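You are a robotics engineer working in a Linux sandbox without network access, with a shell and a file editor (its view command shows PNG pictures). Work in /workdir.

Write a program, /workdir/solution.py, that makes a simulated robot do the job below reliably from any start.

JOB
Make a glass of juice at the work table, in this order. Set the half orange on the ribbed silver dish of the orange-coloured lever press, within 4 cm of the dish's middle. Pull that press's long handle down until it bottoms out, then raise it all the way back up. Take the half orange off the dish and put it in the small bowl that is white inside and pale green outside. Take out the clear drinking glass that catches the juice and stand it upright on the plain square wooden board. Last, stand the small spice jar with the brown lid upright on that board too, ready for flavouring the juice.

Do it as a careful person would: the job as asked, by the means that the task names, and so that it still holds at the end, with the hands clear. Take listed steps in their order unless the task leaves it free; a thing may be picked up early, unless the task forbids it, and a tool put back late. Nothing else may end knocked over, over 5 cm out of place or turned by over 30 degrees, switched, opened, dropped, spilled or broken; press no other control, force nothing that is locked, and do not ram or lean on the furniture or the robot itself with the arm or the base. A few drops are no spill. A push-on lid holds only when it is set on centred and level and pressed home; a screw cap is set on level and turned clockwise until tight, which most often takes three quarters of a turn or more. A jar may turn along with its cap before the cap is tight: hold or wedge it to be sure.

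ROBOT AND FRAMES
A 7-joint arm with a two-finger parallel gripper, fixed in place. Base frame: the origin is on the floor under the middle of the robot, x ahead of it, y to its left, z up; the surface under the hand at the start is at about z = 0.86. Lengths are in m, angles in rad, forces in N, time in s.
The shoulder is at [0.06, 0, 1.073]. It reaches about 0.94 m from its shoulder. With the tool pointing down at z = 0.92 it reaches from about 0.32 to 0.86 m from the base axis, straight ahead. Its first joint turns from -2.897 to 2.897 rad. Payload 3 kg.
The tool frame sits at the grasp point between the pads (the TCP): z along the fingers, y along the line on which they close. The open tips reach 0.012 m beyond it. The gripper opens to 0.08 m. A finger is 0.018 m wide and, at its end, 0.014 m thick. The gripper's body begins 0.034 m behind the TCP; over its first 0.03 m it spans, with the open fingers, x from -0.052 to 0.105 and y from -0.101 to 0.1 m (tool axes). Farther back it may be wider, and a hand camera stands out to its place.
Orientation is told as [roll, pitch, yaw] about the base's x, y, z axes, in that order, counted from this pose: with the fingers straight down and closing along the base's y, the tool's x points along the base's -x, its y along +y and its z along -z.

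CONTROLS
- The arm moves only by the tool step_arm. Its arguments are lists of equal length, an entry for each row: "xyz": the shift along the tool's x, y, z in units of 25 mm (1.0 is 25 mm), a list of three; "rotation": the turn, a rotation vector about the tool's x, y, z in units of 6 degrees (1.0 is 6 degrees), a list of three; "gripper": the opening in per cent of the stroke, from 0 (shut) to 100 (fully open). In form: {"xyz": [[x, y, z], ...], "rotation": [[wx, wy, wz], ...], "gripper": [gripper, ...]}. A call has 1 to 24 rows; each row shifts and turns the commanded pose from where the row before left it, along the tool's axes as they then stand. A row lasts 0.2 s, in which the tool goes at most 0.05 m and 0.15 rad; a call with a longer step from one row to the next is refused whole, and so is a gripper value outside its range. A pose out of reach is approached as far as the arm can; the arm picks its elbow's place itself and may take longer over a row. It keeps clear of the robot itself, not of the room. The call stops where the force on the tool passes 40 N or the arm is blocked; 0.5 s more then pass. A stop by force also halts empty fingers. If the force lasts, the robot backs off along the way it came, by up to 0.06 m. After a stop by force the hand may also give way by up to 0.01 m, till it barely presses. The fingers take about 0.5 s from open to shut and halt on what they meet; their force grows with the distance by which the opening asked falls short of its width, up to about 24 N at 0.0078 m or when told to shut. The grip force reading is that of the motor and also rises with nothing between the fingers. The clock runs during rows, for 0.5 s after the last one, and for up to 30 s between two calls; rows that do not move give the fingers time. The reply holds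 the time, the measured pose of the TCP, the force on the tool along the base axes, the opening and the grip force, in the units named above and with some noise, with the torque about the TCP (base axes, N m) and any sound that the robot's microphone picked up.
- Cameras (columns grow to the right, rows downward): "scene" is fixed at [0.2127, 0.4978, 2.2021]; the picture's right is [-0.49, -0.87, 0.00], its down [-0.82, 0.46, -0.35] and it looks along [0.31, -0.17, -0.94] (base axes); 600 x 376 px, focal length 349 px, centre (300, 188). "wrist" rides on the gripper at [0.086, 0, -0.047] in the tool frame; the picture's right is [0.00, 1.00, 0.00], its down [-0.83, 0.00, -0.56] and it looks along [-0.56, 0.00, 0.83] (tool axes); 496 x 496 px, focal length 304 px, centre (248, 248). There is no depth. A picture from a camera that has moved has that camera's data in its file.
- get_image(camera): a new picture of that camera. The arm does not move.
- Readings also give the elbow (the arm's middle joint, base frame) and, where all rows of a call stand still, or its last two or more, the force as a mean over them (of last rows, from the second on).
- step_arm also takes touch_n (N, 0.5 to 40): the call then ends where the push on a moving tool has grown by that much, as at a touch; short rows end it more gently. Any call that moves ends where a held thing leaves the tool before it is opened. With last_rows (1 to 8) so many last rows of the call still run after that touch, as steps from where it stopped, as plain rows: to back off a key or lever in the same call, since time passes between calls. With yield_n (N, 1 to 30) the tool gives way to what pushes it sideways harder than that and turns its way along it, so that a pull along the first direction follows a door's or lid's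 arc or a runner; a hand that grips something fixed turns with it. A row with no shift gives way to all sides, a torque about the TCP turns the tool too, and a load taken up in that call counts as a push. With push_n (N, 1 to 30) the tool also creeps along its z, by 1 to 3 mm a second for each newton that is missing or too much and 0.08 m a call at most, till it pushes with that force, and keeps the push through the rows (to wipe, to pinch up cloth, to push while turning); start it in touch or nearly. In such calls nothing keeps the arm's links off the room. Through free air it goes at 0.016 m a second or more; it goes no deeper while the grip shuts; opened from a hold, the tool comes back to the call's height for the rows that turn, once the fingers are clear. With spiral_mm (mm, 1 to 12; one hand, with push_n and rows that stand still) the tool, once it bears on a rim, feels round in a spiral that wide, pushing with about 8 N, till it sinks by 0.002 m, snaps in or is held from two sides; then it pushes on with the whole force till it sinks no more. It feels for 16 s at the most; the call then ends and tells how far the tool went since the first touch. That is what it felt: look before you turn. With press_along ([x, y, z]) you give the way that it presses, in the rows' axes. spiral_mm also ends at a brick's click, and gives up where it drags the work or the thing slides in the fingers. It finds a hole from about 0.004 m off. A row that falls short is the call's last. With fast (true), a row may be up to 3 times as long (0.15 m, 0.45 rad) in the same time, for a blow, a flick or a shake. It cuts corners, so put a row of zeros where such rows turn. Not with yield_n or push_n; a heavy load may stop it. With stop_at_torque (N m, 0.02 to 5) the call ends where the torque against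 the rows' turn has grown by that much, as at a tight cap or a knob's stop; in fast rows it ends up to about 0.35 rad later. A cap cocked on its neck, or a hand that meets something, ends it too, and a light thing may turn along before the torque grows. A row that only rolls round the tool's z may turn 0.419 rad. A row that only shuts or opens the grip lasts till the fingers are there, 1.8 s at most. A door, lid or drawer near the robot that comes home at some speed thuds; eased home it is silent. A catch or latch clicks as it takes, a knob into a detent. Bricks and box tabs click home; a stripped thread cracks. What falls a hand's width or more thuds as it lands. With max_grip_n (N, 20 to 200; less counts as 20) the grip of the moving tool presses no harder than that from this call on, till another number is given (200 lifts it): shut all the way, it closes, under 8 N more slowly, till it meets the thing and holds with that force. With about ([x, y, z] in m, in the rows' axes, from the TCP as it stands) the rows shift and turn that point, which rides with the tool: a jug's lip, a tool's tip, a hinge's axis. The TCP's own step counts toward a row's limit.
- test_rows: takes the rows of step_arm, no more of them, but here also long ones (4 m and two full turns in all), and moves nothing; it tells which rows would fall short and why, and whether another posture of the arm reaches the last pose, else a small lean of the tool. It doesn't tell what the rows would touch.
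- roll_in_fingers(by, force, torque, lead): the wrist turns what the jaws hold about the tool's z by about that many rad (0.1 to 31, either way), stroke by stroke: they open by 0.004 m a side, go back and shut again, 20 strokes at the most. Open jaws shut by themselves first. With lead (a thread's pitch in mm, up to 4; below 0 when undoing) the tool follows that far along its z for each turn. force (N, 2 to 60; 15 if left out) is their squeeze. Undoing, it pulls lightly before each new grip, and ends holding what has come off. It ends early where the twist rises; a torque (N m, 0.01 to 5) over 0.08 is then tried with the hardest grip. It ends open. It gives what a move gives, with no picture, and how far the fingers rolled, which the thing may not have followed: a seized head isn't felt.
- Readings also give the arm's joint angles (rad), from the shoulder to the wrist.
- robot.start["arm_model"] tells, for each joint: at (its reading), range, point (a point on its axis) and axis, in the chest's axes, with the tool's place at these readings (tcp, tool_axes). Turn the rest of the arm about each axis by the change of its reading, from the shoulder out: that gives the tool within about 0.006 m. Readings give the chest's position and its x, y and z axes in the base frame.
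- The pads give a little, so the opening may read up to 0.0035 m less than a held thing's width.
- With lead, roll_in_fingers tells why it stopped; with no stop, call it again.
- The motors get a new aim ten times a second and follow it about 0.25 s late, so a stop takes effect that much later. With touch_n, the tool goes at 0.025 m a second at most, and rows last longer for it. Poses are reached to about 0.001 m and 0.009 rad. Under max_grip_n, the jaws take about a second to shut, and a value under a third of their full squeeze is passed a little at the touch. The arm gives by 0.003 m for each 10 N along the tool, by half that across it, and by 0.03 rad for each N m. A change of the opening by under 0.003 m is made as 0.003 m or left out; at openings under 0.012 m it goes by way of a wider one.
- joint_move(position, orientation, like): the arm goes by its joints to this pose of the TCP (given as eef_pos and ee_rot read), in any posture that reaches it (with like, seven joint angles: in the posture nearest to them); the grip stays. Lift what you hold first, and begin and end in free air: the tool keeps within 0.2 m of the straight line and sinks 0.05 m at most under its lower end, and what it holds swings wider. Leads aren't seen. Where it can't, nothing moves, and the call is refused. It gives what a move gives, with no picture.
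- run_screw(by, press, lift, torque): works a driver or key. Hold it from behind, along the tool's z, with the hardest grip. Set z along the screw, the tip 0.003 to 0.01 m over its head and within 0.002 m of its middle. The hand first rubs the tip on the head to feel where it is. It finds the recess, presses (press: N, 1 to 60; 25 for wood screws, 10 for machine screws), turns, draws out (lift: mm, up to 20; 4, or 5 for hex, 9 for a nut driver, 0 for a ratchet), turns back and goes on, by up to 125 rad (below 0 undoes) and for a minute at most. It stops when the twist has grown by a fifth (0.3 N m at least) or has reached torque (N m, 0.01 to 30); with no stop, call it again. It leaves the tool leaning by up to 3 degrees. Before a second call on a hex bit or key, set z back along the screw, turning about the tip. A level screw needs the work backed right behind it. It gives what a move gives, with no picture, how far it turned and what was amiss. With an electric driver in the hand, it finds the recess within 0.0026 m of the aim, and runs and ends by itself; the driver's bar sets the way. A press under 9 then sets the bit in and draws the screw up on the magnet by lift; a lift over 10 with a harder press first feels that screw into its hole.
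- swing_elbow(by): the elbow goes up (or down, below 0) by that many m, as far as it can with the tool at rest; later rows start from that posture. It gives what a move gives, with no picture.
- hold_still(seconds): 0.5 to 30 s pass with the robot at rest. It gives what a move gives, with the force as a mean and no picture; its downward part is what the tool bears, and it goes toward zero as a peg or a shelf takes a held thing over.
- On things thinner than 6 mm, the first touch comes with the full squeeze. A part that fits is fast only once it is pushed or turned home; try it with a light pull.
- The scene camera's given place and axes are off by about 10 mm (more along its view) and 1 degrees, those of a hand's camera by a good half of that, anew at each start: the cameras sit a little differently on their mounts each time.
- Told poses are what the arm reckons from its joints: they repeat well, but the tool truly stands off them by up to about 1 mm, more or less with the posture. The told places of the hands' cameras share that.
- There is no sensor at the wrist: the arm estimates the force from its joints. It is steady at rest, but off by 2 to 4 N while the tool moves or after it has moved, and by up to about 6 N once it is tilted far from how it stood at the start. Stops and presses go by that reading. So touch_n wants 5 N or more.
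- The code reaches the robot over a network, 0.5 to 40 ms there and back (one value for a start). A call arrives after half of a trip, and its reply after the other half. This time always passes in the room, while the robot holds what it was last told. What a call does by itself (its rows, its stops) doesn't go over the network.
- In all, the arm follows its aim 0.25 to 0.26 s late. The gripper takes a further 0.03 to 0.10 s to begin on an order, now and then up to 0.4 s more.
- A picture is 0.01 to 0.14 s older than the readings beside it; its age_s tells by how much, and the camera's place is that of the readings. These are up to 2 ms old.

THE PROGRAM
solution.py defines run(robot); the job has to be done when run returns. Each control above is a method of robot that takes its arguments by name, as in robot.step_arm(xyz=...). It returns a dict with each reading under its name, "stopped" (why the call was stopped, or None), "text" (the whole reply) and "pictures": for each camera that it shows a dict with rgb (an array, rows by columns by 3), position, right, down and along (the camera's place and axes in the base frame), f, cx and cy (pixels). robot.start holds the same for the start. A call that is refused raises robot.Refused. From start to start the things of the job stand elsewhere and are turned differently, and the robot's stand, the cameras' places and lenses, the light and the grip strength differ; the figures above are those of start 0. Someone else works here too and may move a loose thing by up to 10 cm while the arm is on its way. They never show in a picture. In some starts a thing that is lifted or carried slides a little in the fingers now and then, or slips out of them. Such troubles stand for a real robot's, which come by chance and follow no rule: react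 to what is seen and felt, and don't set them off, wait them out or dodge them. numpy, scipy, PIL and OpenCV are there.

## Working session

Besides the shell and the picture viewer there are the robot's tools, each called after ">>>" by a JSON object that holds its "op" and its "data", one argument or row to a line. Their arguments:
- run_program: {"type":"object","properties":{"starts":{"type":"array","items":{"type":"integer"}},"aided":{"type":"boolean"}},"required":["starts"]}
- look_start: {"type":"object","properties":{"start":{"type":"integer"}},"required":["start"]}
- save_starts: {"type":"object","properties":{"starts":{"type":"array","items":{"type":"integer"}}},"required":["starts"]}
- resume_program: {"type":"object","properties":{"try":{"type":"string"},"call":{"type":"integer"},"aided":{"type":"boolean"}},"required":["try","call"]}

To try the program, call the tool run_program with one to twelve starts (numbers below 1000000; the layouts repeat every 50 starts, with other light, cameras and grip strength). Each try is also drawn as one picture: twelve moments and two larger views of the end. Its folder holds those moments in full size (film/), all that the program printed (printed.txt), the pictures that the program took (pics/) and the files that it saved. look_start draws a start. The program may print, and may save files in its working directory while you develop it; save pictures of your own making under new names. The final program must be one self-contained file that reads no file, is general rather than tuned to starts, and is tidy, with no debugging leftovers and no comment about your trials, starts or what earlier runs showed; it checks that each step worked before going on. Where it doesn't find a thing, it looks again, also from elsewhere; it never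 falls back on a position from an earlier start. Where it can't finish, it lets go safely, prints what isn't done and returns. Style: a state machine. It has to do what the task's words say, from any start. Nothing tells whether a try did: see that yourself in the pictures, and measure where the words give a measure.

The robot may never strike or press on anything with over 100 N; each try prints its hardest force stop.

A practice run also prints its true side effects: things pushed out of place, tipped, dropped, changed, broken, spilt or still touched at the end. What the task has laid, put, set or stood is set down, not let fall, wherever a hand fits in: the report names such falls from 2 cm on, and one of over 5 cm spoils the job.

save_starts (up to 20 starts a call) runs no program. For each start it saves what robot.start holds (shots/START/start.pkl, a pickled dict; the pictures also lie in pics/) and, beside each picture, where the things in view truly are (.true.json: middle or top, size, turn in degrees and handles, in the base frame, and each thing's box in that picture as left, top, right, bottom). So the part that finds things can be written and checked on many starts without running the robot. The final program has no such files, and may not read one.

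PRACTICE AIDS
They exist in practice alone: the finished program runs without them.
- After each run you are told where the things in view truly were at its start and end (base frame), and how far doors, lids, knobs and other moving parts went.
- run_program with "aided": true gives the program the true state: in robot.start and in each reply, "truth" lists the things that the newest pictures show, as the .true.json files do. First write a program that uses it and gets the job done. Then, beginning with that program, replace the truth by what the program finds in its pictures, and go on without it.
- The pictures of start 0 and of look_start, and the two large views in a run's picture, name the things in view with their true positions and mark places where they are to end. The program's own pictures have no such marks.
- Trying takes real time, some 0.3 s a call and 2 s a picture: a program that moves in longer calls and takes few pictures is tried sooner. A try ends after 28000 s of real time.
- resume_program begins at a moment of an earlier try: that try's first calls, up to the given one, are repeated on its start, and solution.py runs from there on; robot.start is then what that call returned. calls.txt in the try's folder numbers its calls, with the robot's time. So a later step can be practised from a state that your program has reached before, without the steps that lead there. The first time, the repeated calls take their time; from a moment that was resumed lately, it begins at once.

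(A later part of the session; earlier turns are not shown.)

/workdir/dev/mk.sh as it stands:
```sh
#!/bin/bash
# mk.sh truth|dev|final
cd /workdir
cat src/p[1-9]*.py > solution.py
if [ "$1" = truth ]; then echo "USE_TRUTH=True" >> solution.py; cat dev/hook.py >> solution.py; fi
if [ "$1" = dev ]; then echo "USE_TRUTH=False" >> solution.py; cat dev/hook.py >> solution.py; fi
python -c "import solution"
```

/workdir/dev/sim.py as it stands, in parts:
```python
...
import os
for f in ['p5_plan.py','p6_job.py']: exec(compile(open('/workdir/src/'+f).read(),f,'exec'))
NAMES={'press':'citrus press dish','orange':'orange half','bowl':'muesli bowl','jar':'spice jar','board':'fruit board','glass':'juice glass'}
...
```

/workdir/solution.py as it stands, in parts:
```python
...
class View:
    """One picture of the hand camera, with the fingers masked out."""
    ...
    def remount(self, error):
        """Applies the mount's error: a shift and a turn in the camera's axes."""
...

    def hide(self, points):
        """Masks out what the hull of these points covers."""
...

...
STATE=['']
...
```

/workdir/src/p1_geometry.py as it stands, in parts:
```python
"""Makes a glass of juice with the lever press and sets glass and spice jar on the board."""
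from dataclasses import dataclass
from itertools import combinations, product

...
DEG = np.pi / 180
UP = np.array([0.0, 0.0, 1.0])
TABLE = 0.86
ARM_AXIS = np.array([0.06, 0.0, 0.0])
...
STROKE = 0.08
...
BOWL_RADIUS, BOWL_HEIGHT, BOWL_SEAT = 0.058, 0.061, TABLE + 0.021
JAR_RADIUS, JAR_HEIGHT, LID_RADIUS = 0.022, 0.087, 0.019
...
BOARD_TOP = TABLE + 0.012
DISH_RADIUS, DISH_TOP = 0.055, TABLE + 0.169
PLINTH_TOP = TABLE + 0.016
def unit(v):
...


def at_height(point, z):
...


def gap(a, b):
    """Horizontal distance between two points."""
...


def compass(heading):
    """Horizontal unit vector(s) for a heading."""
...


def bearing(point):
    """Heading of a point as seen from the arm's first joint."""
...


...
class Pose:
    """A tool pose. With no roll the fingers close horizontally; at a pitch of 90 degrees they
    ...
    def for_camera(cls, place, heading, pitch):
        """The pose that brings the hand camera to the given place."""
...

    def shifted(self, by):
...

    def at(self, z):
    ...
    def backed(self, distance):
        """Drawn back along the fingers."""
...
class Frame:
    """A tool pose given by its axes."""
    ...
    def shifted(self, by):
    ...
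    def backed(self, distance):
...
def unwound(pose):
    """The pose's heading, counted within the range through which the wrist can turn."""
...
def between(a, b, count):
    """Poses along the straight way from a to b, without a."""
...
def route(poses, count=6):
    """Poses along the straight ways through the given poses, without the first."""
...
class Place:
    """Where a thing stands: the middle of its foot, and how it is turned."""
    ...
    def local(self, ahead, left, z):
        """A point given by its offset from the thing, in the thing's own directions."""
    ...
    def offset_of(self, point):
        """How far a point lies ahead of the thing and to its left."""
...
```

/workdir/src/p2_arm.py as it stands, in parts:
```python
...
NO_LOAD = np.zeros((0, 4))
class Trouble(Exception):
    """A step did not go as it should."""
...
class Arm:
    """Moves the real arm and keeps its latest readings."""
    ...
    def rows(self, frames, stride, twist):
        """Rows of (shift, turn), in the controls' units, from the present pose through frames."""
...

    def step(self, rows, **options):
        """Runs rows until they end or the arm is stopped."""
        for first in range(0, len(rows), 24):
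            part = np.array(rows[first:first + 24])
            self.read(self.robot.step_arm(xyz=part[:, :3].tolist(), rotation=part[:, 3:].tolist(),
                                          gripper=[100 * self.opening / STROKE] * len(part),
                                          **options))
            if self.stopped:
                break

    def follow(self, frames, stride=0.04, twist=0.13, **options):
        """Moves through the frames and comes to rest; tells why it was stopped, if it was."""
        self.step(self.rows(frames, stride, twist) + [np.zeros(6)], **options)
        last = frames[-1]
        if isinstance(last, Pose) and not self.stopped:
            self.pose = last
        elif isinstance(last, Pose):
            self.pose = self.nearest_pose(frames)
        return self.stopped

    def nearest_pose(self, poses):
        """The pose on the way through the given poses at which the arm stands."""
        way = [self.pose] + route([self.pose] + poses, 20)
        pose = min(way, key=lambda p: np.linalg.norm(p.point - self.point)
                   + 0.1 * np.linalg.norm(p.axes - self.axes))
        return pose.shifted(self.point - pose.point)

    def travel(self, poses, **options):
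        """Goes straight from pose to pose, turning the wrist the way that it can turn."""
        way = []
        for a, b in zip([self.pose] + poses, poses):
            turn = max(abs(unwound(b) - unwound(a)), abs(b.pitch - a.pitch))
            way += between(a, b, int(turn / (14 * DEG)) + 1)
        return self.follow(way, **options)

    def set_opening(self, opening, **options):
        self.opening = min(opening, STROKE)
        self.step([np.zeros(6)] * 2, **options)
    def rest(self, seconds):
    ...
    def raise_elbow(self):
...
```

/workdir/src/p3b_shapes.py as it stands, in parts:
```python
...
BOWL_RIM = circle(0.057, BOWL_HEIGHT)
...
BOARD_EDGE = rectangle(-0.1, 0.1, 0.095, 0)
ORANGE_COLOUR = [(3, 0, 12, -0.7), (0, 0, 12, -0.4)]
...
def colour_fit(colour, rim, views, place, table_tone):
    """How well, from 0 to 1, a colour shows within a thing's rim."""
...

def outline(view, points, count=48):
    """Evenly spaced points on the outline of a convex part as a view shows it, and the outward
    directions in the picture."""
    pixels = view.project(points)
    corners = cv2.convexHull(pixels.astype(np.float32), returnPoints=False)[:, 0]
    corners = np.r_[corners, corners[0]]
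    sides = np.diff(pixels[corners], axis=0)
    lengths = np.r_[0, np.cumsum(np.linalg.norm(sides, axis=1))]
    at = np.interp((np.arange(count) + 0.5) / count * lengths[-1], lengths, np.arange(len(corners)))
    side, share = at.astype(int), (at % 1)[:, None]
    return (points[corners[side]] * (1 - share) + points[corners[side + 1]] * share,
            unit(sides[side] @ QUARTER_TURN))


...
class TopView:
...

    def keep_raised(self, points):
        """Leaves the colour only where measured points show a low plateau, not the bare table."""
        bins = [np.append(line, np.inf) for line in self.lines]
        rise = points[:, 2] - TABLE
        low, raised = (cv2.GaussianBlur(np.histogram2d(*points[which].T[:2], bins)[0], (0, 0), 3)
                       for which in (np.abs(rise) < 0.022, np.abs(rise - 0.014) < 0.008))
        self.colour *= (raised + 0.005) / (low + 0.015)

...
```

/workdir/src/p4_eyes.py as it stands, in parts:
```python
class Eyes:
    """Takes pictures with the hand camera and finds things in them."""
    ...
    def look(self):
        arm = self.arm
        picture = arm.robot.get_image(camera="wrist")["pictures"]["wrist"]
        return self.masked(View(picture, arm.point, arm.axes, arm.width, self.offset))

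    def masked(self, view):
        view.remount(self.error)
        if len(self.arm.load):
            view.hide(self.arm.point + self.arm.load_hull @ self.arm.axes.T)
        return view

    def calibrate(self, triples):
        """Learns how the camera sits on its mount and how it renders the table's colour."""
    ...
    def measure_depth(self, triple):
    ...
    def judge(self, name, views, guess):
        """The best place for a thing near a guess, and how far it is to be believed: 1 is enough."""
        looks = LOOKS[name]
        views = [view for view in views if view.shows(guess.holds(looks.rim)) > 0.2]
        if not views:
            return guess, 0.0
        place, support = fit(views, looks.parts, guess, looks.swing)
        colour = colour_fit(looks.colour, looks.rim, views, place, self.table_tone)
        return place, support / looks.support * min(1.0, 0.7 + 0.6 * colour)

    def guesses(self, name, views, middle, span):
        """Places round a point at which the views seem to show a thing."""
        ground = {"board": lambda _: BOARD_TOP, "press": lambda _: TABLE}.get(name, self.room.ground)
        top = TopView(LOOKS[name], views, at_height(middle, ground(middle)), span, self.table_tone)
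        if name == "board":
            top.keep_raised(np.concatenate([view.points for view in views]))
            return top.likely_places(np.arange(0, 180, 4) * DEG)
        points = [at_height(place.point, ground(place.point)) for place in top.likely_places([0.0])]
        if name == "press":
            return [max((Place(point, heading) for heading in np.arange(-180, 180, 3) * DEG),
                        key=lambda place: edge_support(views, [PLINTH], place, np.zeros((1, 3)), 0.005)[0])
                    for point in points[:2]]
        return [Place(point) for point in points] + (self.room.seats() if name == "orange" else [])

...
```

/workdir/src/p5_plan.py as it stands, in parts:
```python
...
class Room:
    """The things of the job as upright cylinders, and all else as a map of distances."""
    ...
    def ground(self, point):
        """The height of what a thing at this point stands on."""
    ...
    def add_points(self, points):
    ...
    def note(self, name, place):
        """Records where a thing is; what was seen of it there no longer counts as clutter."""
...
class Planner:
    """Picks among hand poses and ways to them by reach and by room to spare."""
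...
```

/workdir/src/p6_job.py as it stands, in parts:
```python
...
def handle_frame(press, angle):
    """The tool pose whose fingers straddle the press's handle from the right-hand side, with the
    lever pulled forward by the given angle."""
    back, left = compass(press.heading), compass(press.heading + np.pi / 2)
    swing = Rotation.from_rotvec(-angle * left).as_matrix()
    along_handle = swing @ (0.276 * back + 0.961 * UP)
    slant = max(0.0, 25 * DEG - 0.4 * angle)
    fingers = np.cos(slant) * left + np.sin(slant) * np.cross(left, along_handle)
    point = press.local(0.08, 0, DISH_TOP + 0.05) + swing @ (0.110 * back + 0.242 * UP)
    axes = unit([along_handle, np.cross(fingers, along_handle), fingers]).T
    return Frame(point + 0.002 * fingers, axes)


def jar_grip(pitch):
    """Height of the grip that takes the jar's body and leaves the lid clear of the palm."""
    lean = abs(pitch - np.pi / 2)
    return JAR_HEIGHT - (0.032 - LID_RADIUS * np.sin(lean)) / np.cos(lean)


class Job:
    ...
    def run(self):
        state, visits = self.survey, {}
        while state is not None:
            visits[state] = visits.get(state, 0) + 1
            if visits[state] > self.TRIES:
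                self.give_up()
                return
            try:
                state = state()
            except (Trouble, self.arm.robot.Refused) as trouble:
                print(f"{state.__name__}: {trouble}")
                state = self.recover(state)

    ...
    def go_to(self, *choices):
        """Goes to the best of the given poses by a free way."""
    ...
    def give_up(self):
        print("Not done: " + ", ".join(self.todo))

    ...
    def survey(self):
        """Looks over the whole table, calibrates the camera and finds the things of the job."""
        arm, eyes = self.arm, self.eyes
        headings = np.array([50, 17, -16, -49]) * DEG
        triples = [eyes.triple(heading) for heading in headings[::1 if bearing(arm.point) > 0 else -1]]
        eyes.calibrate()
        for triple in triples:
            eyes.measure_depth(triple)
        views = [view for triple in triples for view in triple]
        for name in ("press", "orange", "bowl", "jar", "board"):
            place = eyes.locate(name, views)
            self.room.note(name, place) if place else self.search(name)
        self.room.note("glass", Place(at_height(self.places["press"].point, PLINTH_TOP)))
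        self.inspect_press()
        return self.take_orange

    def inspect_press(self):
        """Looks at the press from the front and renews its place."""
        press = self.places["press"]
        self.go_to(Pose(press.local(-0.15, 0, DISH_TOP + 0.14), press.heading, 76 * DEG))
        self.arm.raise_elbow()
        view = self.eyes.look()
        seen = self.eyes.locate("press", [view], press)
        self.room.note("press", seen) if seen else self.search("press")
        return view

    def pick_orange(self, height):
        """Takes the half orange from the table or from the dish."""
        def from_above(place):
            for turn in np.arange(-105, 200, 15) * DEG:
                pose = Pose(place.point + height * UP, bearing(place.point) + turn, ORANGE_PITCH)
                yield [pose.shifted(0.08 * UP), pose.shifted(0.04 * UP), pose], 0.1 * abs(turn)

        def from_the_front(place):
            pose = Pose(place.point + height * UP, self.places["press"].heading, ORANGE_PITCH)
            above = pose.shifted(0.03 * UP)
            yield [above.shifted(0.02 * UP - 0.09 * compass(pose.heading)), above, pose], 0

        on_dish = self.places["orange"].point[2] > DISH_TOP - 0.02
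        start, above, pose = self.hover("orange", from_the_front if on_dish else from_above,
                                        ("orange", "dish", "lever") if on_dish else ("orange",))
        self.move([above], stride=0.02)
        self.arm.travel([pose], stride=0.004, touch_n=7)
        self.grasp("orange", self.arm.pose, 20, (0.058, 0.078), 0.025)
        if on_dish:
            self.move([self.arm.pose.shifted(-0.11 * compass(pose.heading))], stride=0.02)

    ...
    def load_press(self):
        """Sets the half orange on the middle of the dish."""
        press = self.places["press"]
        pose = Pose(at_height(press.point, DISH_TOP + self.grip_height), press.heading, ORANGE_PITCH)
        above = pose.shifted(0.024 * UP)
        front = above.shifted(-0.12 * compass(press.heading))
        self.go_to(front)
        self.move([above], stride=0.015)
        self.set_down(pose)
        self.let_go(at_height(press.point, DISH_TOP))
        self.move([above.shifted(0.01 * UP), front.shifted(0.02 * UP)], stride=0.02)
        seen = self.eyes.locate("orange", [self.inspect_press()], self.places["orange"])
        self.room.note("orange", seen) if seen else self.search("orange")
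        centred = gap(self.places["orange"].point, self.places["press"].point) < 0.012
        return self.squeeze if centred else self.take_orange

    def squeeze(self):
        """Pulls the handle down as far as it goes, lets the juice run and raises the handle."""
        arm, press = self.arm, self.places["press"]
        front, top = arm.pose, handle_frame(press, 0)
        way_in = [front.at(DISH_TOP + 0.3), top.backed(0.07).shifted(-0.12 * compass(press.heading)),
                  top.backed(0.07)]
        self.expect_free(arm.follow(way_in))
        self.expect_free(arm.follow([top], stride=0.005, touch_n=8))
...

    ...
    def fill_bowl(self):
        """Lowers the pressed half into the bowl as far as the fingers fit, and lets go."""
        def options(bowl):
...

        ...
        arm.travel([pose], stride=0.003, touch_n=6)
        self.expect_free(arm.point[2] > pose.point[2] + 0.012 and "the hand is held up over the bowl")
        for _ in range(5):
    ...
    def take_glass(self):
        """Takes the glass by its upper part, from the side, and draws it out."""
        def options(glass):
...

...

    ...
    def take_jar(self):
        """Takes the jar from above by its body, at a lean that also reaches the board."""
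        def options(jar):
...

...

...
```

```bash
cd /workdir/src; python - <<'E'
s=open('p2_arm.py').read()
i=s.index('    def step(self'); j=s.index('    def travel(')
s=s[:i]+'''    def step(self, rows, **options):
        """Runs rows until they end or the arm is stopped."""
        for first in range(0, len(rows), 24):
            part = np.array(rows[first:first + 24])
            self.read(self.robot.step_arm(xyz=part[:, :3].tolist(), rotation=part[:, 3:].tolist(),
                                          gripper=[100 * self.opening / STROKE] * len(part),
                                          **options))
            if self.stopped:
                break

    def follow(self, frames, stride=0.04, twist=0.13, **options):
        """Moves through the frames and comes to rest; tells why it was stopped, if it was."""
        self.step(self.rows(frames, stride, twist) + [np.zeros(6)], **options)
        self.pose = self.nearest_pose(frames) if self.stopped else frames[-1]
        return self.stopped

    def nearest(self, frames):
        """The index of the frame that the arm is nearest to."""
        return int(np.argmin([np.linalg.norm(frame.point - self.point)
                              + 0.1 * np.linalg.norm(frame.axes - self.axes) for frame in frames]))

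    def nearest_pose(self, frames):
        """Where the arm stands after a stop on its way through the frames."""
        way = [self.pose] + frames
        if not all(isinstance(frame, Pose) for frame in way):
            return Frame(self.point, self.axes)
        way = way[:1] + route(way, 20)
        pose = way[self.nearest(way)]
        return pose.shifted(self.point - pose.point)

    def holds_something(self):
        return self.width > max(self.opening + 0.0007, 0.03)

'''+s[j:]
s=s.replace('''        way = []
        for a, b in zip([self.pose] + poses, poses):
            turn = max(abs(unwound(b) - unwound(a)), abs(b.pitch - a.pitch))
            way += between(a, b, int(turn / (14 * DEG)) + 1)
        return self.follow(way, **options)''','''        way = []
        for a, b in zip([self.pose] + poses, poses):
            if isinstance(a, Pose) and isinstance(b, Pose):
                turn = max(abs(unwound(b) - unwound(a)), abs(b.pitch - a.pitch))
                way += between(a, b, int(turn / (14 * DEG)) + 1)
            else:
                way.append(b)
        return self.follow(way, **options)''')
open('p2_arm.py','w').write(s)

s=open('p3b_shapes.py').read()
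s=s.replace('''        rise = points[:, 2] - TABLE
        low, raised = (cv2.GaussianBlur(np.histogram2d(*points[which].T[:2], bins)[0], (0, 0), 3)
                       for which in (np.abs(rise) < 0.022, np.abs(rise - 0.014) < 0.008))
''','''        low, raised = (cv2.GaussianBlur(np.histogram2d(*some.T[:2], bins)[0], (0, 0), 3)
                       for some in low_and_raised(views))
''').replace("def keep_raised(self, points)","def keep_raised(self, views)")
s=s.replace('''def outline(view''','''def low_and_raised(views):
    """The measured points near the table's level, and those of them as high as a board."""
    points = np.concatenate([view.points for view in views])
    rise = points[:, 2] - TABLE
    return points[np.abs(rise) < 0.022], points[np.abs(rise - 0.014) < 0.008]


def outline(view''')
open('p3b_shapes.py','w').write(s)

s=open('p4_eyes.py').read()
s=s.replace('''        return self.masked(View(picture, arm.point, arm.axes, arm.width, self.offset))

    def masked(self, view):
        view.remount(self.error)
        if len(self.arm.load):
            view.hide(self.arm.point + self.arm.load_hull @ self.arm.axes.T)
        return view
''','''        view = View(picture, arm.point, arm.axes, arm.width, self.offset)
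        view.remount(self.error)
        if len(arm.load):
            around = unit([way for way in product((-1, 0, 1), repeat=3) if any(way)])
            hull = np.concatenate([middle + 1.25 * radius * around for *middle, radius in arm.load])
            view.hide(arm.point + hull @ arm.axes.T)
        return view
''')
s=s.replace("top.keep_raised(np.concatenate([view.points for view in views]))","top.keep_raised(views)")
s=s.replace('''        return place, support / looks''','''        if name == "board":
            low, raised = ((np.linalg.norm((some - place.point)[:, :2], axis=1) < 0.09).sum()
                           for some in low_and_raised(views))
            colour *= (raised + 10) / (low + 10)
        return place, support / looks''')
s+='''
    def recheck(self, name, view):
        """A thing's best place near its known one and the belief in that, which is none if the
        view shows the thing clearly better in another place."""
        place, belief = self.judge(name, [view], self.room.places[name])
        for guess in self.guesses(name, [view], place.point, (0.12, 0.12)):
            rival, rival_belief = self.judge(name, [view], guess)
            if gap(rival.point, place.point) > 0.025 and rival_belief > max(1.15, belief + 0.2):
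                return place, 0.0
        return place, belief

    def sees_orange_in_bowl(self, views):
        return colour_fit(ORANGE_COLOUR, BOWL_RIM, views, self.room.places["bowl"], self.table_tone) > 0.15
'''
open('p4_eyes.py','w').write(s)
E
cat > p6_hands.py <<'E'


# ---------------------------------------------------------------------------------------------
# Looking at things, taking them and setting them down
# ---------------------------------------------------------------------------------------------
def triple(middle):
    """Three poses a few centimetres apart, whose pictures give depth."""
    return [middle.shifted(-0.05 * compass(middle.heading + np.pi / 2)), middle,
            middle.shifted(0.05 * compass(middle.heading))]


class Worker:
    """The skills that the job is made of. Each raises Trouble where it fails."""

    def __init__(self, robot):
        self.arm = Arm(robot)
        self.room = Room()
        self.places = self.room.places
        self.eyes = Eyes(self.arm, self.room)
        self.planner = Planner(self.arm, self.room)
        self.trail = []         # the poses by which the hand came in from free air
        self.missing = []       # things that have to be looked for
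        self.held = None
        self.grip_height = 0.0  # of the grip above the held thing's foot
        self.taken_by = []      # the poses by which the held thing was reached

    # ----- moving ----------------------------------------------------------------------------
    def move(self, poses, to_touch=False, **options):
        """Moves through poses. A thing that has only shifted in the fingers is carried on."""
        arm = self.arm
        for _ in range(3):
            first, stopped = arm.pose, arm.travel(poses, **options)
            if self.held and not arm.holds_something():
                raise Trouble(f"the {self.held} has left the fingers")
            if not stopped or to_touch and "left the tool" not in stopped:
                return
            if "left the tool" not in stopped:
                break
            way = [first] + poses
            poses = poses[np.argmin([np.linalg.norm(a.point - arm.point) + np.linalg.norm(b.point - arm.point)
                                     - np.linalg.norm(a.point - b.point) for a, b in zip(way, poses)]):]
        raise Trouble(stopped)

    def go_to_best(self, options, without=()):
        """Goes by a free way to the first pose of the best of the (approach, penalty) options."""
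        approach, way = self.planner.choose(*zip(*options), without)
        self.move(way, **(dict(stride=0.028, twist=0.10) if self.held else {}))
        return approach

    def close_in(self, pose, **options):
        """Moves on among things and remembers the way back."""
        self.trail.append(self.arm.pose)
        self.move([pose], **options)

    def back_out(self):
        while self.trail:
            self.move([self.trail[-1]], stride=0.018)
            self.trail.pop()

    # ----- looking ---------------------------------------------------------------------------
    def views_from(self, poses):
        views = []
        for pose in poses:
            self.move([pose])
            views.append(self.eyes.look())
        return views

    def sweep(self, bearings, radius):
        """Triples of views from high above the table."""
        stations = [triple(Pose.for_camera(ARM_AXIS + radius * compass(heading) + 1.44 * UP,
                                           heading + 170 * DEG, 136 * DEG))
                    for heading in np.array(bearings) * DEG]
        if bearing(self.arm.point) < 0:
            stations.reverse()
        if len(self.room.points):
            self.go_to_best([(stations[0], 0)])
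        return [self.views_from(station) for station in stations]

    def look_at(self, point, avoid=()):
        """A triple of views of a point and what is round it, from none of the headings to avoid."""
        pitches = [self.taken_by[-1].pitch] if self.held else np.array([105, 130, 150]) * DEG
        options = []
        for turn, pitch in product(np.arange(-105, 200, 20) * DEG, pitches):
            heading = bearing(point) + turn
            sight = Pose(point, heading, pitch - 20 * DEG).axes[:, 2]
            used = sum(np.cos(heading - other) > 0.6 for other in avoid)
            options.append((triple(Pose.for_camera(point - 0.42 * sight, heading, pitch)), 3 * used))
        views = self.views_from(self.go_to_best(options))
        self.eyes.measure_depth(views)
        return views

    def miss(self, name):
        self.missing.append(name)
        raise Trouble(f"the {name} is not where it was")

    def see(self, name, view):
        """Renews a thing's place from a view of it and tells by how much that has changed."""
        place, belief = self.eyes.recheck(name, view)
        if belief < 1:
            self.miss(name)
        shift = place.point - self.places[name].point
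        self.room.note(name, place)
        return shift

    def watch(self, name):
        """A last glance from close by, where only part of the thing may show."""
        if self.eyes.recheck(name, self.eyes.look())[1] == 0:
            self.miss(name)

    def arrive(self, name, options, without=()):
        """Goes to where work on a thing begins and aims the rest of the approach by a look at it."""
        approach = self.go_to_best(options, without)
        shift = self.see(name, self.eyes.look())
        if np.linalg.norm(shift) > 0.015:
            raise Trouble(f"the {name} has shifted")
        return [pose.shifted(shift) for pose in approach[1:]]

    # ----- handling --------------------------------------------------------------------------
    def grasp(self, name, force, widths):
        """Closes on a thing at the hand's present pose."""
        arm, place = self.arm, self.places[name]
        arm.set_opening(0.0, max_grip_n=force)
        if not widths[0] < arm.width < widths[1]:
            self.miss(name)
        _, radius, _, height = Room.SHAPES[name][0]
        middles = [place.point + z * UP for z in np.linspace(radius / 2, height - radius / 2, 3)]
        arm.load = np.c_[(np.array(middles) - arm.point) @ arm.axes, [0.9 * radius] * 3]
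        self.held, self.grip_height = name, arm.point[2] - place.point[2]
        self.taken_by = self.trail + [arm.pose]
        del self.places[name]

    def set_down(self, pose, deeper):
        """Lowers the held thing until it stands, slowly from where it may touch if it has slid."""
        self.close_in(pose.shifted(0.02 * UP), stride=0.012)
        self.close_in(pose.shifted(-deeper * UP), to_touch=True, stride=0.0012, touch_n=6)

    def let_go(self, foot, opening=STROKE):
        self.arm.set_opening(opening)
        self.room.note(self.held, Place(foot))
        self.held, self.arm.load = None, NO_LOAD
E
git mv 2>/dev/null; rm p6_job.py; cat > p7_job.py <<'E'


# ---------------------------------------------------------------------------------------------
# The job
# ---------------------------------------------------------------------------------------------
ORANGE_PITCH = 70 * DEG     # leaning back, the hand fits between the dish and the raised lever
ORANGE_GRIP = 0.016         # height of the grip above the cut face
PEEL_GRIP = 0.021           # higher, so that the half hangs deep into the bowl
GLASS_PITCH = 170 * DEG     # nearly level, with the camera on top
GLASS_GRIP = 0.081
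SQUEEZE_FORCE = 27.0
SPOT_OFFSET = 0.047         # from the board's middle to where a thing is stood
TURNS = np.arange(-105, 200, 15) * DEG  # headings that the wrist can take, from the arm's bearing


def handle_frame(press, angle):
    """The tool pose whose fingers straddle the press's handle from the right-hand side, with the
    lever pulled forward by the given angle."""
    back, left = compass(press.heading), compass(press.heading + np.pi / 2)
    swing = Rotation.from_rotvec(-angle * left).as_matrix()
    along_handle = swing @ (0.276 * back + 0.961 * UP)
    slant = max(0.0, 25 * DEG - 0.4 * angle)
    fingers = np.cos(slant) * left + np.sin(slant) * np.cross(left, along_handle)
    point = press.local(0.08, 0, DISH_TOP + 0.05) + swing @ (0.110 * back + 0.242 * UP)
    axes = unit([along_handle, np.cross(fingers, along_handle), fingers]).T
    return Frame(point + 0.002 * fingers, axes)


def inspection_pose(press):
    """From here the hand camera sees the plinth, the dish and the raised lever's cup."""
    return Pose(press.local(-0.15, 0, DISH_TOP + 0.14), press.heading, 76 * DEG)


def jar_grip(pitch):
    """Height of the grip that takes the jar's body and leaves the lid clear of the palm."""
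    lean = abs(pitch - np.pi / 2)
    return JAR_HEIGHT - (0.032 - LID_RADIUS * np.sin(lean)) / np.cos(lean)


class Job(Worker):
    """A state machine. Each state does one step and checks it; what is then known of the things
    decides the next state."""
    TRIES = 8

    def __init__(self, robot):
        super().__init__(robot)
        self.pressed = False
        self.checked = False

    def run(self):
        state, visits = self.survey, Counter()
        while state is not None:
            visits[state] += 1
            if visits[state] > self.TRIES:
                self.give_up()
                return
            try:
                state()
                state = self.next_state()
            except (Trouble, self.arm.robot.Refused) as trouble:
                print(f"{state.__name__}: {trouble}")
                state = self.recover

    def next_state(self):
        if self.eyes.table_tone is None:
            return self.survey
        if self.missing:
            return self.search
        if self.held == "orange":
            return self.fill_bowl if self.pressed else self.load_press
        if self.held:
            return self.stand_glass if self.held == "glass" else self.stand_jar
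        if not self.pressed:
            return self.squeeze if self.lies_in("press", DISH_TOP, 0.012) else self.take_orange
        if not self.lies_in("bowl", BOWL_SEAT, 0.035):
            return self.take_orange
        if not self.stands_on_board("glass"):
            return self.take_glass
        if not self.stands_on_board("jar"):
            return self.take_jar
        return None if self.checked else self.final_check

    def knows(self, *names):
        return all(name in self.places and name not in self.missing for name in names)

    def lies_in(self, name, z, tolerance):
        """Whether the half orange lies on the dish or in the bowl."""
        if not self.knows("orange", name):
            return False
        foot = self.places["orange"].point
        return abs(foot[2] - z) < 0.002 and gap(foot, self.places[name].point) < tolerance

    def stands_on_board(self, name):
        return self.knows(name, "board") and np.all(
            np.abs(self.places["board"].offset_of(self.places[name].point)) < BOARD_EDGE[-1, :2] - 0.022)

    # ----- finding things --------------------------------------------------------------------
    def survey(self):
        """Looks over the whole table, calibrates the camera and finds the things of the job."""
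        triples = self.sweep([56, 27, -2, -32, -64], 0.46)
        self.eyes.calibrate(triples)
        for views in triples:
            self.room.add_points(views[1].points)
        for name in ("press", "board", "bowl", "orange", "jar"):
            if not self.find(name, sum(triples, [])):
                self.missing.append(name)

    def find(self, name, views, near=None):
        place = self.eyes.find(name, views, near)
        if place:
            self.room.note(name, place)
            if name == "press" and "glass" not in self.places:
                self.room.note("glass", Place(at_height(place.point, PLINTH_TOP)))
        return place

    def search(self):
        """Looks for a missing thing round its last place from several sides, then everywhere."""
        name, headings = self.missing[0], []
        while name in self.places and len(headings) < 3:
            near = self.places[name].point
            if self.find(name, self.look_at(near, headings), near):
                self.missing.remove(name)
                return
            headings.append(self.arm.pose.heading)
        for bearings, radius in (([70, 42, 13, -17, -48, -80], 0.40), ([60, 30, 0, -30, -60], 0.52)):
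            if not self.held:
                triples = self.sweep(bearings, radius)
                for views in triples:
                    self.eyes.measure_depth(views)
                if self.find(name, sum(triples, [])):
                    self.missing.remove(name)
                    return
        raise Trouble(f"the {name} is nowhere to be seen")

    def inspect_press(self):
        """Looks at the press from the front and renews its place."""
        pose = inspection_pose(self.places["press"])
        if np.linalg.norm(pose.point - self.arm.point) > 0.03:
            self.go_to_best([([pose, pose], 0)])
            self.arm.raise_elbow()
        view = self.eyes.look()
        self.see("press", view)
        return view

    # ----- the half orange and the press -----------------------------------------------------
    def take_orange(self):
        """Takes the half orange from the table or from the dish."""
        height = PEEL_GRIP if self.pressed else ORANGE_GRIP
        if self.lies_in("press", DISH_TOP, DISH_RADIUS):
            self.see("orange", self.inspect_press())
            pose = Pose(self.places["orange"].point + height * UP, self.places["press"].heading, ORANGE_PITCH)
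            above = pose.shifted(0.028 * UP)
            self.move([above.shifted(0.02 * UP - 0.11 * compass(pose.heading))])
        else:
            grip = self.places["orange"].point + height * UP
            poses = [(Pose(grip, bearing(grip) + turn, ORANGE_PITCH), 0.1 * abs(turn)) for turn in TURNS]
            above, pose = self.arrive("orange", [([pose.shifted(0.08 * UP), pose.shifted(0.04 * UP), pose], cost)
                                                 for pose, cost in poses], ("orange",))
        self.close_in(above, stride=0.02)
        self.watch("orange")
        self.close_in(pose, to_touch=True, stride=0.004, touch_n=7)
        self.grasp("orange", 20, (0.058, 0.078))
        self.move([self.arm.pose.shifted(0.015 * UP)], stride=0.006)
        self.back_out()

    def load_press(self):
        """Sets the half orange on the middle of the dish."""
        self.inspect_press()
        press = self.places["press"]
        pose = Pose(at_height(press.point, DISH_TOP + self.grip_height), press.heading, ORANGE_PITCH)
        above = pose.shifted(0.028 * UP)
        self.move([above.shifted(0.01 * UP - 0.12 * compass(press.heading))], stride=0.025)
        self.close_in(above, stride=0.015)
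        self.set_down(pose, 0.002)
        self.let_go(at_height(press.point, DISH_TOP))
        self.back_out()
        self.see("orange", self.inspect_press())

    def squeeze(self):
        """Pulls the handle down as far as it goes, lets the juice run and raises the handle."""
        self.inspect_press()
        arm, press = self.arm, self.places["press"]
        arc = [handle_frame(press, angle) for angle in np.arange(0, 91, 3) * DEG]
        beside = arc[0].backed(0.07)
        for frame in (arm.pose.at(DISH_TOP + 0.3), beside.shifted(-0.12 * compass(press.heading)), beside):
            self.close_in(frame)
        self.close_in(arc[0], stride=0.005, touch_n=8)
        arm.set_opening(0.032)
        arm.follow(arc, stride=0.016)
        reached = arm.nearest(arc)
        bottomed = reached >= len(arc) - 5 and self.bear_down()
        arm.follow(arc[reached::-1], stride=0.016)
        arm.follow([handle_frame(press, -1.0 * DEG)], stride=0.003)
        arm.set_opening(STROKE)
        self.back_out()
        self.pressed = bottomed
        if not bottomed:
            raise Trouble("the handle did not bottom out")

    def bear_down(self):
        """Pushes the handle on in small steps; tells whether it came to stand under the full push."""
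        arm = self.arm
        sign = -np.sign(arm.axes[2, 1])
        down, idle, push = sign * arm.axes[:, 1], arm.force, 0.0
        for _ in range(30):
            step = np.clip(0.0004 * (SQUEEZE_FORCE - push), 0.001, 0.004 if push < 15 else 0.002)
            arm.step([np.array([0, sign * step / 0.025, 0, 0, 0, 0])])
            push = (idle - arm.force) @ down
            if push > SQUEEZE_FORCE - 0.5:
                arm.rest(5)
                return True
        return False

    def fill_bowl(self):
        """Lowers the pressed half into the bowl as far as the fingers fit, and lets go."""
        arm, rim, options = self.arm, self.places["bowl"].point + BOWL_HEIGHT * UP, []
        for turn, pitch in product(np.arange(-110, 195, 10) * DEG,
                                   np.array([45, 55, 70, 85, 100, 115, 130]) * DEG):
            pose = Pose(rim + (0.006 * np.cos(pitch) ** 2 - 0.0015) * UP, bearing(rim) + turn, pitch)
            poses = [(pose, (pitch - ORANGE_PITCH) ** 2 + 0.2 * (1 - np.cos(turn)))]
            if pitch < 60 * DEG:  # where something overhangs the bowl, stay over the near rim
                poses.append((pose.shifted(0.016 * UP - 0.025 * compass(pose.heading)), 2.5))
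            for pose, penalty in poses:
                above = pose.shifted(0.022 * UP)
                options.append(([above.backed(0.095), above, pose], penalty))
        above, pose = self.arrive("bowl", options, ("bowl",))
        self.close_in(above, stride=0.01)
        self.watch("bowl")
        self.close_in(pose, to_touch=True, stride=0.003, touch_n=6)
        if arm.point[2] > pose.point[2] + 0.012:
            raise Trouble("the hand is held up over the bowl")
        for _ in range(5):  # the bowl leaves the fingers little room to open
            arm.set_opening(0.0705)
            arm.set_opening(0.0645)
            if not arm.holds_something():
                break
            arm.travel([arm.pose.shifted(0.003 * UP)])
        self.let_go(at_height(self.places["bowl"].point, BOWL_SEAT), arm.opening)
        self.back_out()
        arm.set_opening(STROKE)
        if not self.eyes.sees_orange_in_bowl([self.eyes.look()]):
            self.miss("orange")

    # ----- the glass and the jar -------------------------------------------------------------
    def take_glass(self):
        """Takes the glass by its upper part, from the side, and draws it out."""
        glass, press, options = self.places["glass"].point, self.places["press"], []
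        in_press = gap(glass, press.point) < 0.04
        for turn in np.arange(-55 if in_press else -90, 1, 5) * DEG:
            heading = (press.heading if in_press else bearing(glass)) + turn
            pose = Pose(glass + GLASS_GRIP * UP - 0.006 * compass(heading), heading + np.pi, GLASS_PITCH)
            options.append(([pose.shifted(-back * compass(heading)) for back in (0.11, 0.06, 0)], 0))
        before, pose = self.arrive("glass", options, ("glass", "dish", "press") if in_press else ("glass",))
        self.close_in(before, stride=0.02)
        self.watch("glass")
        self.close_in(pose, stride=0.005, touch_n=7)
        self.grasp("glass", 200, (0.058, 0.072))
        self.trail = [self.trail[0].shifted(0.025 * UP)] + [p.shifted(0.006 * UP) for p in self.taken_by]
        self.back_out()

    def stand_glass(self):
        board, options = self.places["board"].point, []
        for side, turn in product(np.arange(-90, 91, 45) * DEG, np.arange(-90, 1, 10) * DEG):
            spot = board + SPOT_OFFSET * compass(bearing(board) + side)
            heading = bearing(board) + turn
            pose = Pose(spot + self.grip_height * UP - 0.006 * compass(heading), heading + np.pi, GLASS_PITCH)
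            above = pose.shifted(0.03 * UP)
            if "jar" not in self.places or gap(spot, self.places["jar"].point) > 0.075:
                options.append(([above.shifted(0.03 * UP - 0.12 * compass(heading)), above, pose], 0.2 * abs(side)))
        start, above, pose = self.go_to_best(options)
        ahead = -compass(pose.heading)
        self.close_in(above, stride=0.015)
        self.watch("board")
        self.set_down(pose, 0.015)
        self.let_go(at_height(pose.point + 0.006 * ahead, BOARD_TOP))
        self.trail = [start, self.arm.pose.shifted(-0.06 * ahead)]
        self.back_out()
        self.see("glass", self.eyes.look())

    def take_jar(self):
        """Takes the jar from above by its body, at a lean that also reaches the board."""
        jar, options = self.places["jar"].point, []
        far = gap(self.places["board"].point, ARM_AXIS) > 0.76
        for turn, (pitch, penalty) in product(TURNS, ((72 * DEG, 0 if far else 0.5), (90 * DEG, 2 if far else 0))):
            pose = Pose(jar + jar_grip(pitch) * UP, bearing(jar) + turn, pitch)
            options.append(([pose.shifted(0.09 * UP), pose.shifted(0.05 * UP), pose], 0.1 * abs(turn) + penalty))
        above, pose = self.arrive("jar", options, ("jar",))
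        self.close_in(above, stride=0.02)
        self.watch("jar")
        self.close_in(pose, to_touch=True, stride=0.005, touch_n=7)
        self.grasp("jar", 200, (0.036, 0.05))
        self.move([self.arm.pose.shifted(0.015 * UP)], stride=0.006)
        self.back_out()

    def stand_jar(self):
        options = []
        for side, turn in product(np.arange(0, 360, 30) * DEG, TURNS):
            spot = self.places["board"].point + SPOT_OFFSET * compass(side)
            pose = Pose(spot + self.grip_height * UP, bearing(spot) + turn, self.taken_by[-1].pitch)
            if gap(spot, self.places["glass"].point) > 0.075:
                options.append(([pose.shifted(0.09 * UP), pose.shifted(0.035 * UP), pose], 0.1 * abs(turn)))
        above, pose = self.arrive("board", options)
        self.close_in(above, stride=0.015)
        self.watch("board")
        self.set_down(pose, 0.015)
        self.let_go(at_height(pose.point, BOARD_TOP), 0.062)
        self.back_out()
        self.arm.set_opening(STROKE)
        self.see("jar", self.eyes.look())

    def final_check(self):
        """Sees from well above that glass and jar stand on the board."""
        near = self.places["board"].point
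        views = self.look_at(near)
        for name in ("board", "glass", "jar"):
            if not self.find(name, views, near):
                self.miss(name)
        self.checked = self.stands_on_board("glass") and self.stands_on_board("jar")

    # ----- trouble ---------------------------------------------------------------------------
    def recover(self):
        """Brings the hand back into free air; a thing that has left it has to be looked for."""
        arm = self.arm
        if self.held and not arm.holds_something():
            self.missing.append(self.held)
            self.let_go(at_height(arm.point, self.room.ground(arm.point)))
        elif not self.held and arm.opening == 0:
            arm.set_opening(STROKE)
        self.back_out()
        if not self.held:
            arm.set_opening(STROKE)

    def give_up(self):
        """Puts a held thing back where it was taken and tells what is left undone."""
        try:
            self.recover()
            if self.held:
                *way_in, pose = self.taken_by
                self.go_to_best([([way_in[0], way_in[0]], 0)])
                for on_the_way in way_in[1:]:
                    self.close_in(on_the_way.shifted(0.006 * UP), stride=0.012)
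                self.close_in(pose.shifted(0.006 * UP), to_touch=True, stride=0.003, touch_n=6)
                self.close_in(pose, to_touch=True, stride=0.0012, touch_n=6)
                self.let_go(pose.point - self.grip_height * UP)
                self.back_out()
        except (Trouble, self.arm.robot.Refused) as trouble:
            print(f"give_up: {trouble}")
        steps = {"pressing the half orange": self.pressed,
                 "putting it in the bowl": self.pressed and self.lies_in("bowl", BOWL_SEAT, 0.035),
                 "standing the glass on the board": self.stands_on_board("glass"),
                 "standing the jar on the board": self.stands_on_board("jar"),
                 "the final check": self.checked}
        print("Not done: " + ", ".join(step for step, done in steps.items() if not done))


def run(robot):
    Job(robot).run()
E
sed -i 's/^from dataclasses import dataclass/from collections import Counter\nfrom dataclasses import dataclass/; s/^from itertools import combinations, product/from itertools import product/' p1_geometry.py
cat > ../dev/hook.py <<'E'

# ---- development hooks
import pickle, traceback, sys, time as _time
NAMES={'press':'citrus press dish','orange':'orange half','bowl':'muesli bowl','jar':'spice jar','board':'fruit board','glass':'juice glass'}
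REC=[]; TRUE={}; JOB=[]; LOG=[]; STATE=['']; NOTES=[]
def true_place(name):
    t=TRUE.get(NAMES[name])
    if t is None: return None
    if name=='press': return Place(at_height(t['top'],TABLE),(t['yaw']+90)*DEG)
    if name=='board': return Place(at_height(t['top'],BOARD_TOP),t['yaw']*DEG)
    return Place(at_height(t['centre'],t['foot_top_z'][0]))
def _truth(reply):
    for t in reply.get('truth') or []:
        if t['name']=='fruit board' and 'top' not in t: continue
        TRUE[t['name']]=dict(t)
_read=Arm.read
def read(self,reply):
    _read(self,reply); _truth(reply); self.t=reply['t']; self.reply=reply
    LOG.append((self.t,STATE[0],self.point,self.force,self.width,self.grip_force,self.stopped,self.joints,{k:(v.get('centre'),v.get('tilt'),v.get('now')) for k,v in TRUE.items()}))
    if self.stopped and 'changed by' not in self.stopped: print('  stop',STATE[0],self.t,self.point.round(3),self.force,self.width,self.stopped[:50])
Arm.read=read
class _Robot:
    def __init__(s,r): s._r=r
    def __getattr__(s,n): return getattr(s._r,n)
    def get_image(s,**k):
        reply=s._r.get_image(**k); _truth(reply); j=JOB[0]; a=j.arm
        REC.append(dict(tag=STATE[0],pic=reply['pictures']['wrist'],p=a.point,R=a.axes,q=a.joints,w=a.width,load=a.load,truth=[dict(t) for t in TRUE.values()],t=a.t,held=j.held,places={k:(p.point.copy(),p.heading) for k,p in j.places.items()}))
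        return reply
def _err(name,place):
    t=true_place(name)
    return round(gap(t.point,place.point)*1000) if t and place else -1
_recheck=Eyes.recheck
def recheck(self,name,view):
    p,b=_recheck(self,name,view); who=sys._getframe(1).f_code.co_name
    NOTES.append((len(REC)-1,STATE[0],who,name,round(float(b),2),_err(name,p)))
    if who=='see' and (b<1.1 or _err(name,p)>8) or b==0: print('  ',*NOTES[-1])
    return p,b
Eyes.recheck=recheck
_find=Eyes.find
def find(self,name,views,near=None):
    p=_find(self,name,views,near); b=self.judge(name,views,p)[1] if p else 0
    NOTES.append((len(REC)-1,STATE[0],'find',name,round(float(b),2),_err(name,p)))
    if b<1.15 or _err(name,p)>8 or STATE[0]=='search': print('  ',*NOTES[-1])
    return p
Eyes.find=find
_choose=Planner.choose
def choose(self,approaches,*a):
    r=_choose(self,approaches,*a); p=r[0][0]
    if self.last[0]>8: print('  plan',STATE[0],'turn',round((unwound(p)-bearing(p.point))/DEG),'pitch',round(p.pitch/DEG),' '.join('%.3f'%x for x in self.last))
    return r
Planner.choose=choose
def _state(n):
    f=getattr(Job,n)
    def g(self):
        STATE[0]=n; return f(self)
    g.__name__=n; setattr(Job,n,g)
for n in 'survey search recover give_up take_orange load_press squeeze fill_bowl take_glass stand_glass take_jar stand_jar final_check'.split(): _state(n)
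def run(robot):
    job=Job(_Robot(robot)); JOB.append(job)
    try: job.run()
    finally: pickle.dump(REC,open('rec.pkl','wb')); pickle.dump((LOG,NOTES,job.eyes.error,job.eyes.offset,job.eyes.table_tone,job.room.points),open('log.pkl','wb'))
E
cd /workdir; sed -i "s/for f in \['p5_plan.py','p6_job.py'\]/for f in ['p5_plan.py','p6_hands.py','p7_job.py']/" dev/sim.py; bash dev/mk.sh dev; wc -l solution.py; python -m pyflakes solution.py 2>&1 | head
```

```text
1446 solution.py
python3.13: No module named pyflakes
```

```bash
cd /workdir; python - <<'E'
s=open('src/p7_job.py').read()
s=s.replace('''        self.inspect_press()
        press = self.places["press"]
        pose = Pose(at_height(press.point, DISH_TOP + self.grip_height)''','''        press = self.places["press"]
        pose = Pose(at_height(press.point, DISH_TOP + self.grip_height)''')
s=s.replace('''        self.move([above.shifted(0.01 * UP - 0.12 * compass(press.heading))], stride=0.025)
''','''        self.go_to(above.shifted(0.01 * UP - 0.12 * compass(press.heading)))
''')
s=s.replace('''            self.go_to_best([([pose, pose], 0)])
            self.arm.raise_elbow()
''','''            self.go_to(pose)
        self.arm.raise_elbow()
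''')
s=s.replace("self.go_to_best([([way_in[0], way_in[0]], 0)])","self.go_to(way_in[0])")
open('src/p7_job.py','w').write(s)
s=open('src/p6_hands.py').read()
s=s.replace('''    def close_in(self''','''    def go_to(self, pose):
        self.go_to_best([([pose, pose], 0)])

    def close_in(self''').replace("self.go_to_best([(stations[0], 0)])","self.go_to(stations[0][0])")
open('src/p6_hands.py','w').write(s)
E
bash dev/mk.sh dev
```

```text
(no output)
```

>>> {"op": "run_program", "data": {
  "starts": [7,28],
  "aided": true
}}

```text
start 7: the program ran to its end; ended at 375 s after 214 calls; force stops 0; side effects: none; picture: runs/027_start7/film.png
truly, at the start (base frame, m): orange half middle [0.321, 0.231, 0.878], turned -75.0 degrees; citrus press dish top [0.605, 0.28, 1.029], turned -90.0 degrees; citrus press lever middle [0.726, 0.28, 1.212], turned to -0.0 degrees (shut 0.0, open 106.0); muesli bowl middle [0.58, 0.002, 0.89], turned 40.0 degrees; juice glass middle [0.605, 0.28, 0.924], turned 90.0 degrees; fruit board top [0.364, 0.676, 0.871], turned -119.0 degrees; spice jar middle [0.349, -0.153, 0.903], turned -122.0 degrees
truly, at the end (base frame, m): orange half middle [0.579, 0.004, 0.9], turned 99.0 degrees; citrus press dish top [0.604, 0.281, 1.029], turned -90.0 degrees; citrus press lever middle [0.726, 0.281, 1.212], turned to -0.0 degrees (shut 0.0, open 106.0); muesli bowl middle [0.58, 0.004, 0.89], turned 39.0 degrees; juice glass middle [0.603, 0.281, 0.924], turned 90.0 degrees; fruit board top [0.364, 0.676, 0.871], turned -119.0 degrees; spice jar middle [0.349, -0.153, 0.903], turned -122.0 degrees; citrus press middle [0.549, 0.281, 0.976], turned -90.0 degrees; walnut middle [0.578, 0.496, 0.881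], turned 90.0 degrees; walnut middle [0.614, 0.494, 0.877], turned 98.0 degrees; walnut middle [0.584, 0.544, 0.88], turned 91.0 degrees; nut tray middle [0.6, 0.54, 0.87], turned 90.0 degrees; walnut middle [0.623, 0.54, 0.881], turned 90.0 degrees; walnut middle [0.578, 0.584, 0.88], turned 90.0 degrees; walnut middle [0.631, 0.578, 0.878], turned 80.0 degrees; fruit board middle [0.364, 0.676, 0.866], turned -119.0 degrees
truly, parts that move: citrus press lever turns from 0 (shut) to 106 (open) degrees: -0 at the start, -0 to 96.5 on the way, -0 at the end; oat flaker crank turns from 0 (shut) to 360 (open) degrees: 0 at the start, 0 to 0 on the way, 0 at the end; churn crank turns from 0 (shut) to 360 (open) degrees: -0 at the start, -0 to -0 on the way, -0 at the end; nutcracker lever turns from 0 (shut) to 106 (open) degrees: -0 at the start, -0 to -0 on the way, -0 at the end; churn paddle turns from 0 (shut) to 360 (open) degrees: -0 at the start, -0 to -0 on the way, -0 at the end
   26 stand_glass watch board 0.0 1
stand_glass: the board is not where it was
   29 search find board 1.56 3
   30 stand_glass watch board 0.0 3
stand_glass: the board is not where it was
   33 search find board 1.53 2
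   34 stand_glass watch board 0.0 2
stand_glass: the board is not where it was
   37 search find board 1.55 3
   38 stand_glass watch board 0.0 3
stand_glass: the board is not where it was
   41 search find board 1.55 2
   42 stand_glass watch board 0.0 2
stand_glass: the board is not where it was
   45 search find board 1.57 3
   46 stand_glass watch board 0.0 3
stand_glass: the board is not where it was
   49 search find board 1.54 3
   50 stand_glass watch board 0.0 3
stand_glass: the board is not where it was
   53 search find board 1.55 2
   54 stand_glass watch board 0.0 2
stand_glass: the board is not where it was
   57 search find board 1.53 2
Not done: standing the glass on the board, standing the jar on the board, the final check

start 28: the program ran to its end; ended at 226 s after 128 calls; force stops 6, the hardest at 100 N; side effects: citrus press is still touched; orange half was dropped, not set down; orange half was let fall 19 cm into its place; picture: runs/027_start28/film.png
truly, at the start (base frame, m): orange half middle [0.346, -0.183, 0.878], turned 126.0 degrees; citrus press dish top [0.661, -0.265, 1.029], turned -135.0 degrees; citrus press lever middle [0.747, -0.351, 1.212], turned to -0.0 degrees (shut 0.0, open 106.0); muesli bowl middle [0.602, -0.409, 0.89], turned -129.0 degrees; juice glass middle [0.661, -0.265, 0.924], turned 45.0 degrees; fruit board top [0.697, 0.126, 0.871], turned -87.0 degrees; spice jar middle [0.131, -0.357, 0.903], turned 137.0 degrees
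truly, at the end (base frame, m): orange half middle [0.627, -0.212, 0.894], turned -36.0 degrees; citrus press dish top [0.672, -0.265, 1.029], turned -139.0 degrees; citrus press lever middle [0.752, -0.356, 1.212], turned to -0.0 degrees (shut 0.0, open 106.0); muesli bowl middle [0.602, -0.409, 0.89], turned -129.0 degrees; juice glass middle [0.671, -0.264, 0.924], turned 41.0 degrees; fruit board top [0.697, 0.126, 0.871], turned -87.0 degrees; spice jar middle [0.131, -0.357, 0.903], turned 137.0 degrees; citrus press middle [0.635, -0.223, 0.976], turned -139.0 degrees; walnut middle [0.795, -0.094, 0.881], turned 45.0 degrees; walnut middle [0.819, -0.12, 0.877], turned 53.0 degrees; walnut middle [0.833, -0.063, 0.88], turned 46.0 degrees; walnut middle [0.858, -0.094, 0.881], turned 45.0 degrees; nut tray middle [0.841, -0.078, 0.87], turned 45.0 degrees; walnut middle [0.857, -0.031, 0.88], turned 45.0 degrees; walnut middle [0.89, -0.073, 0.878], turned 35.0 degrees; fruit board middle [0.697, 0.126, 0.866], turned -87.0 degrees
truly, parts that move: citrus press lever turns from 0 (shut) to 106 (open) degrees: -0 at the start, -0 to 96.8 on the way, -0 at the end; oat flaker crank turns from 0 (shut) to 360 (open) degrees: 0 at the start, 0 to 0 on the way, 0 at the end; churn crank turns from 0 (shut) to 360 (open) degrees: -0 at the start, -0 to -0 on the way, -0 at the end; nutcracker lever turns from 0 (shut) to 106 (open) degrees: -0 at the start, -0 to -0 on the way, -0 at the end; churn paddle turns from 0 (shut) to 360 (open) degrees: -0 at the start, -0 to -0 on the way, -0 at the end
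  stop take_orange 161.2 [ 0.601 -0.189  1.097] [-1.   1.2  0.2] 0.0551 stopped in row 8: the held thing left the tool; th
fill_bowl: the orange has left the fingers
   23 search find orange 0.0 -1
   26 search find orange 1.48 1
  plan take_orange turn 0 pitch 70 31.861 16.450 -0.016 -0.004 0.000
  stop take_orange 203.8 [ 0.627 -0.214  1.042] [-3.7  1.9  3.3] 0.0792 stopped in row 12: the force on the tool passed it
take_orange: stopped in row 12: the force on the tool passed its limit at 75 N (the readings are from after the stop); the commanded pose is now the measured one
  plan take_orange turn 0 pitch 70 31.550 16.450 -0.016 -0.004 0.000
  stop take_orange 207.8 [ 0.625 -0.212  1.042] [-1.5  0.7 -0.1] 0.0792 stopped in row 11: the force on the tool passed it
take_orange: stopped in row 11: the force on the tool passed its limit at 61 N (the readings are from after the stop); the commanded pose is now the measured one
  plan take_orange turn 0 pitch 70 31.549 16.450 -0.016 -0.004 0.000
  stop take_orange 211.7 [ 0.625 -0.213  1.041] [-1.9  1.   2.8] 0.0792 stopped in row 11: the force on the tool passed it
take_orange: stopped in row 11: the force on the tool passed its limit at 72 N (the readings are from after the stop); the commanded pose is now the measured one
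  plan take_orange turn 0 pitch 70 31.549 16.450 -0.016 -0.004 0.000
  stop take_orange 215.7 [ 0.626 -0.212  1.041] [-4.   1.1  2.2] 0.0792 stopped in row 11: the force on the tool passed it
take_orange: stopped in row 11: the force on the tool passed its limit at 96 N (the readings are from after the stop); the commanded pose is now the measured one
  plan take_orange turn 0 pitch 70 31.549 16.450 -0.016 -0.004 0.000
  stop take_orange 219.8 [ 0.629 -0.212  1.042] [-5.   0.8  5. ] 0.0795 stopped in row 11: the force on the tool passed it
take_orange: stopped in row 11: the force on the tool passed its limit at 92 N (the readings are from after the stop); the commanded pose is now the measured one
  plan take_orange turn 0 pitch 70 31.550 16.450 -0.016 -0.004 0.000
  stop take_orange 223.8 [ 0.626 -0.214  1.042] [-2.4  0.8  0.4] 0.0792 stopped in row 11: the force on the tool passed it
take_orange: stopped in row 11: the force on the tool passed its limit at 100 N (the readings are from after the stop); the commanded pose is now the measured one
Not done: putting it in the bowl, standing the glass on the board, standing the jar on the board, the final check
```

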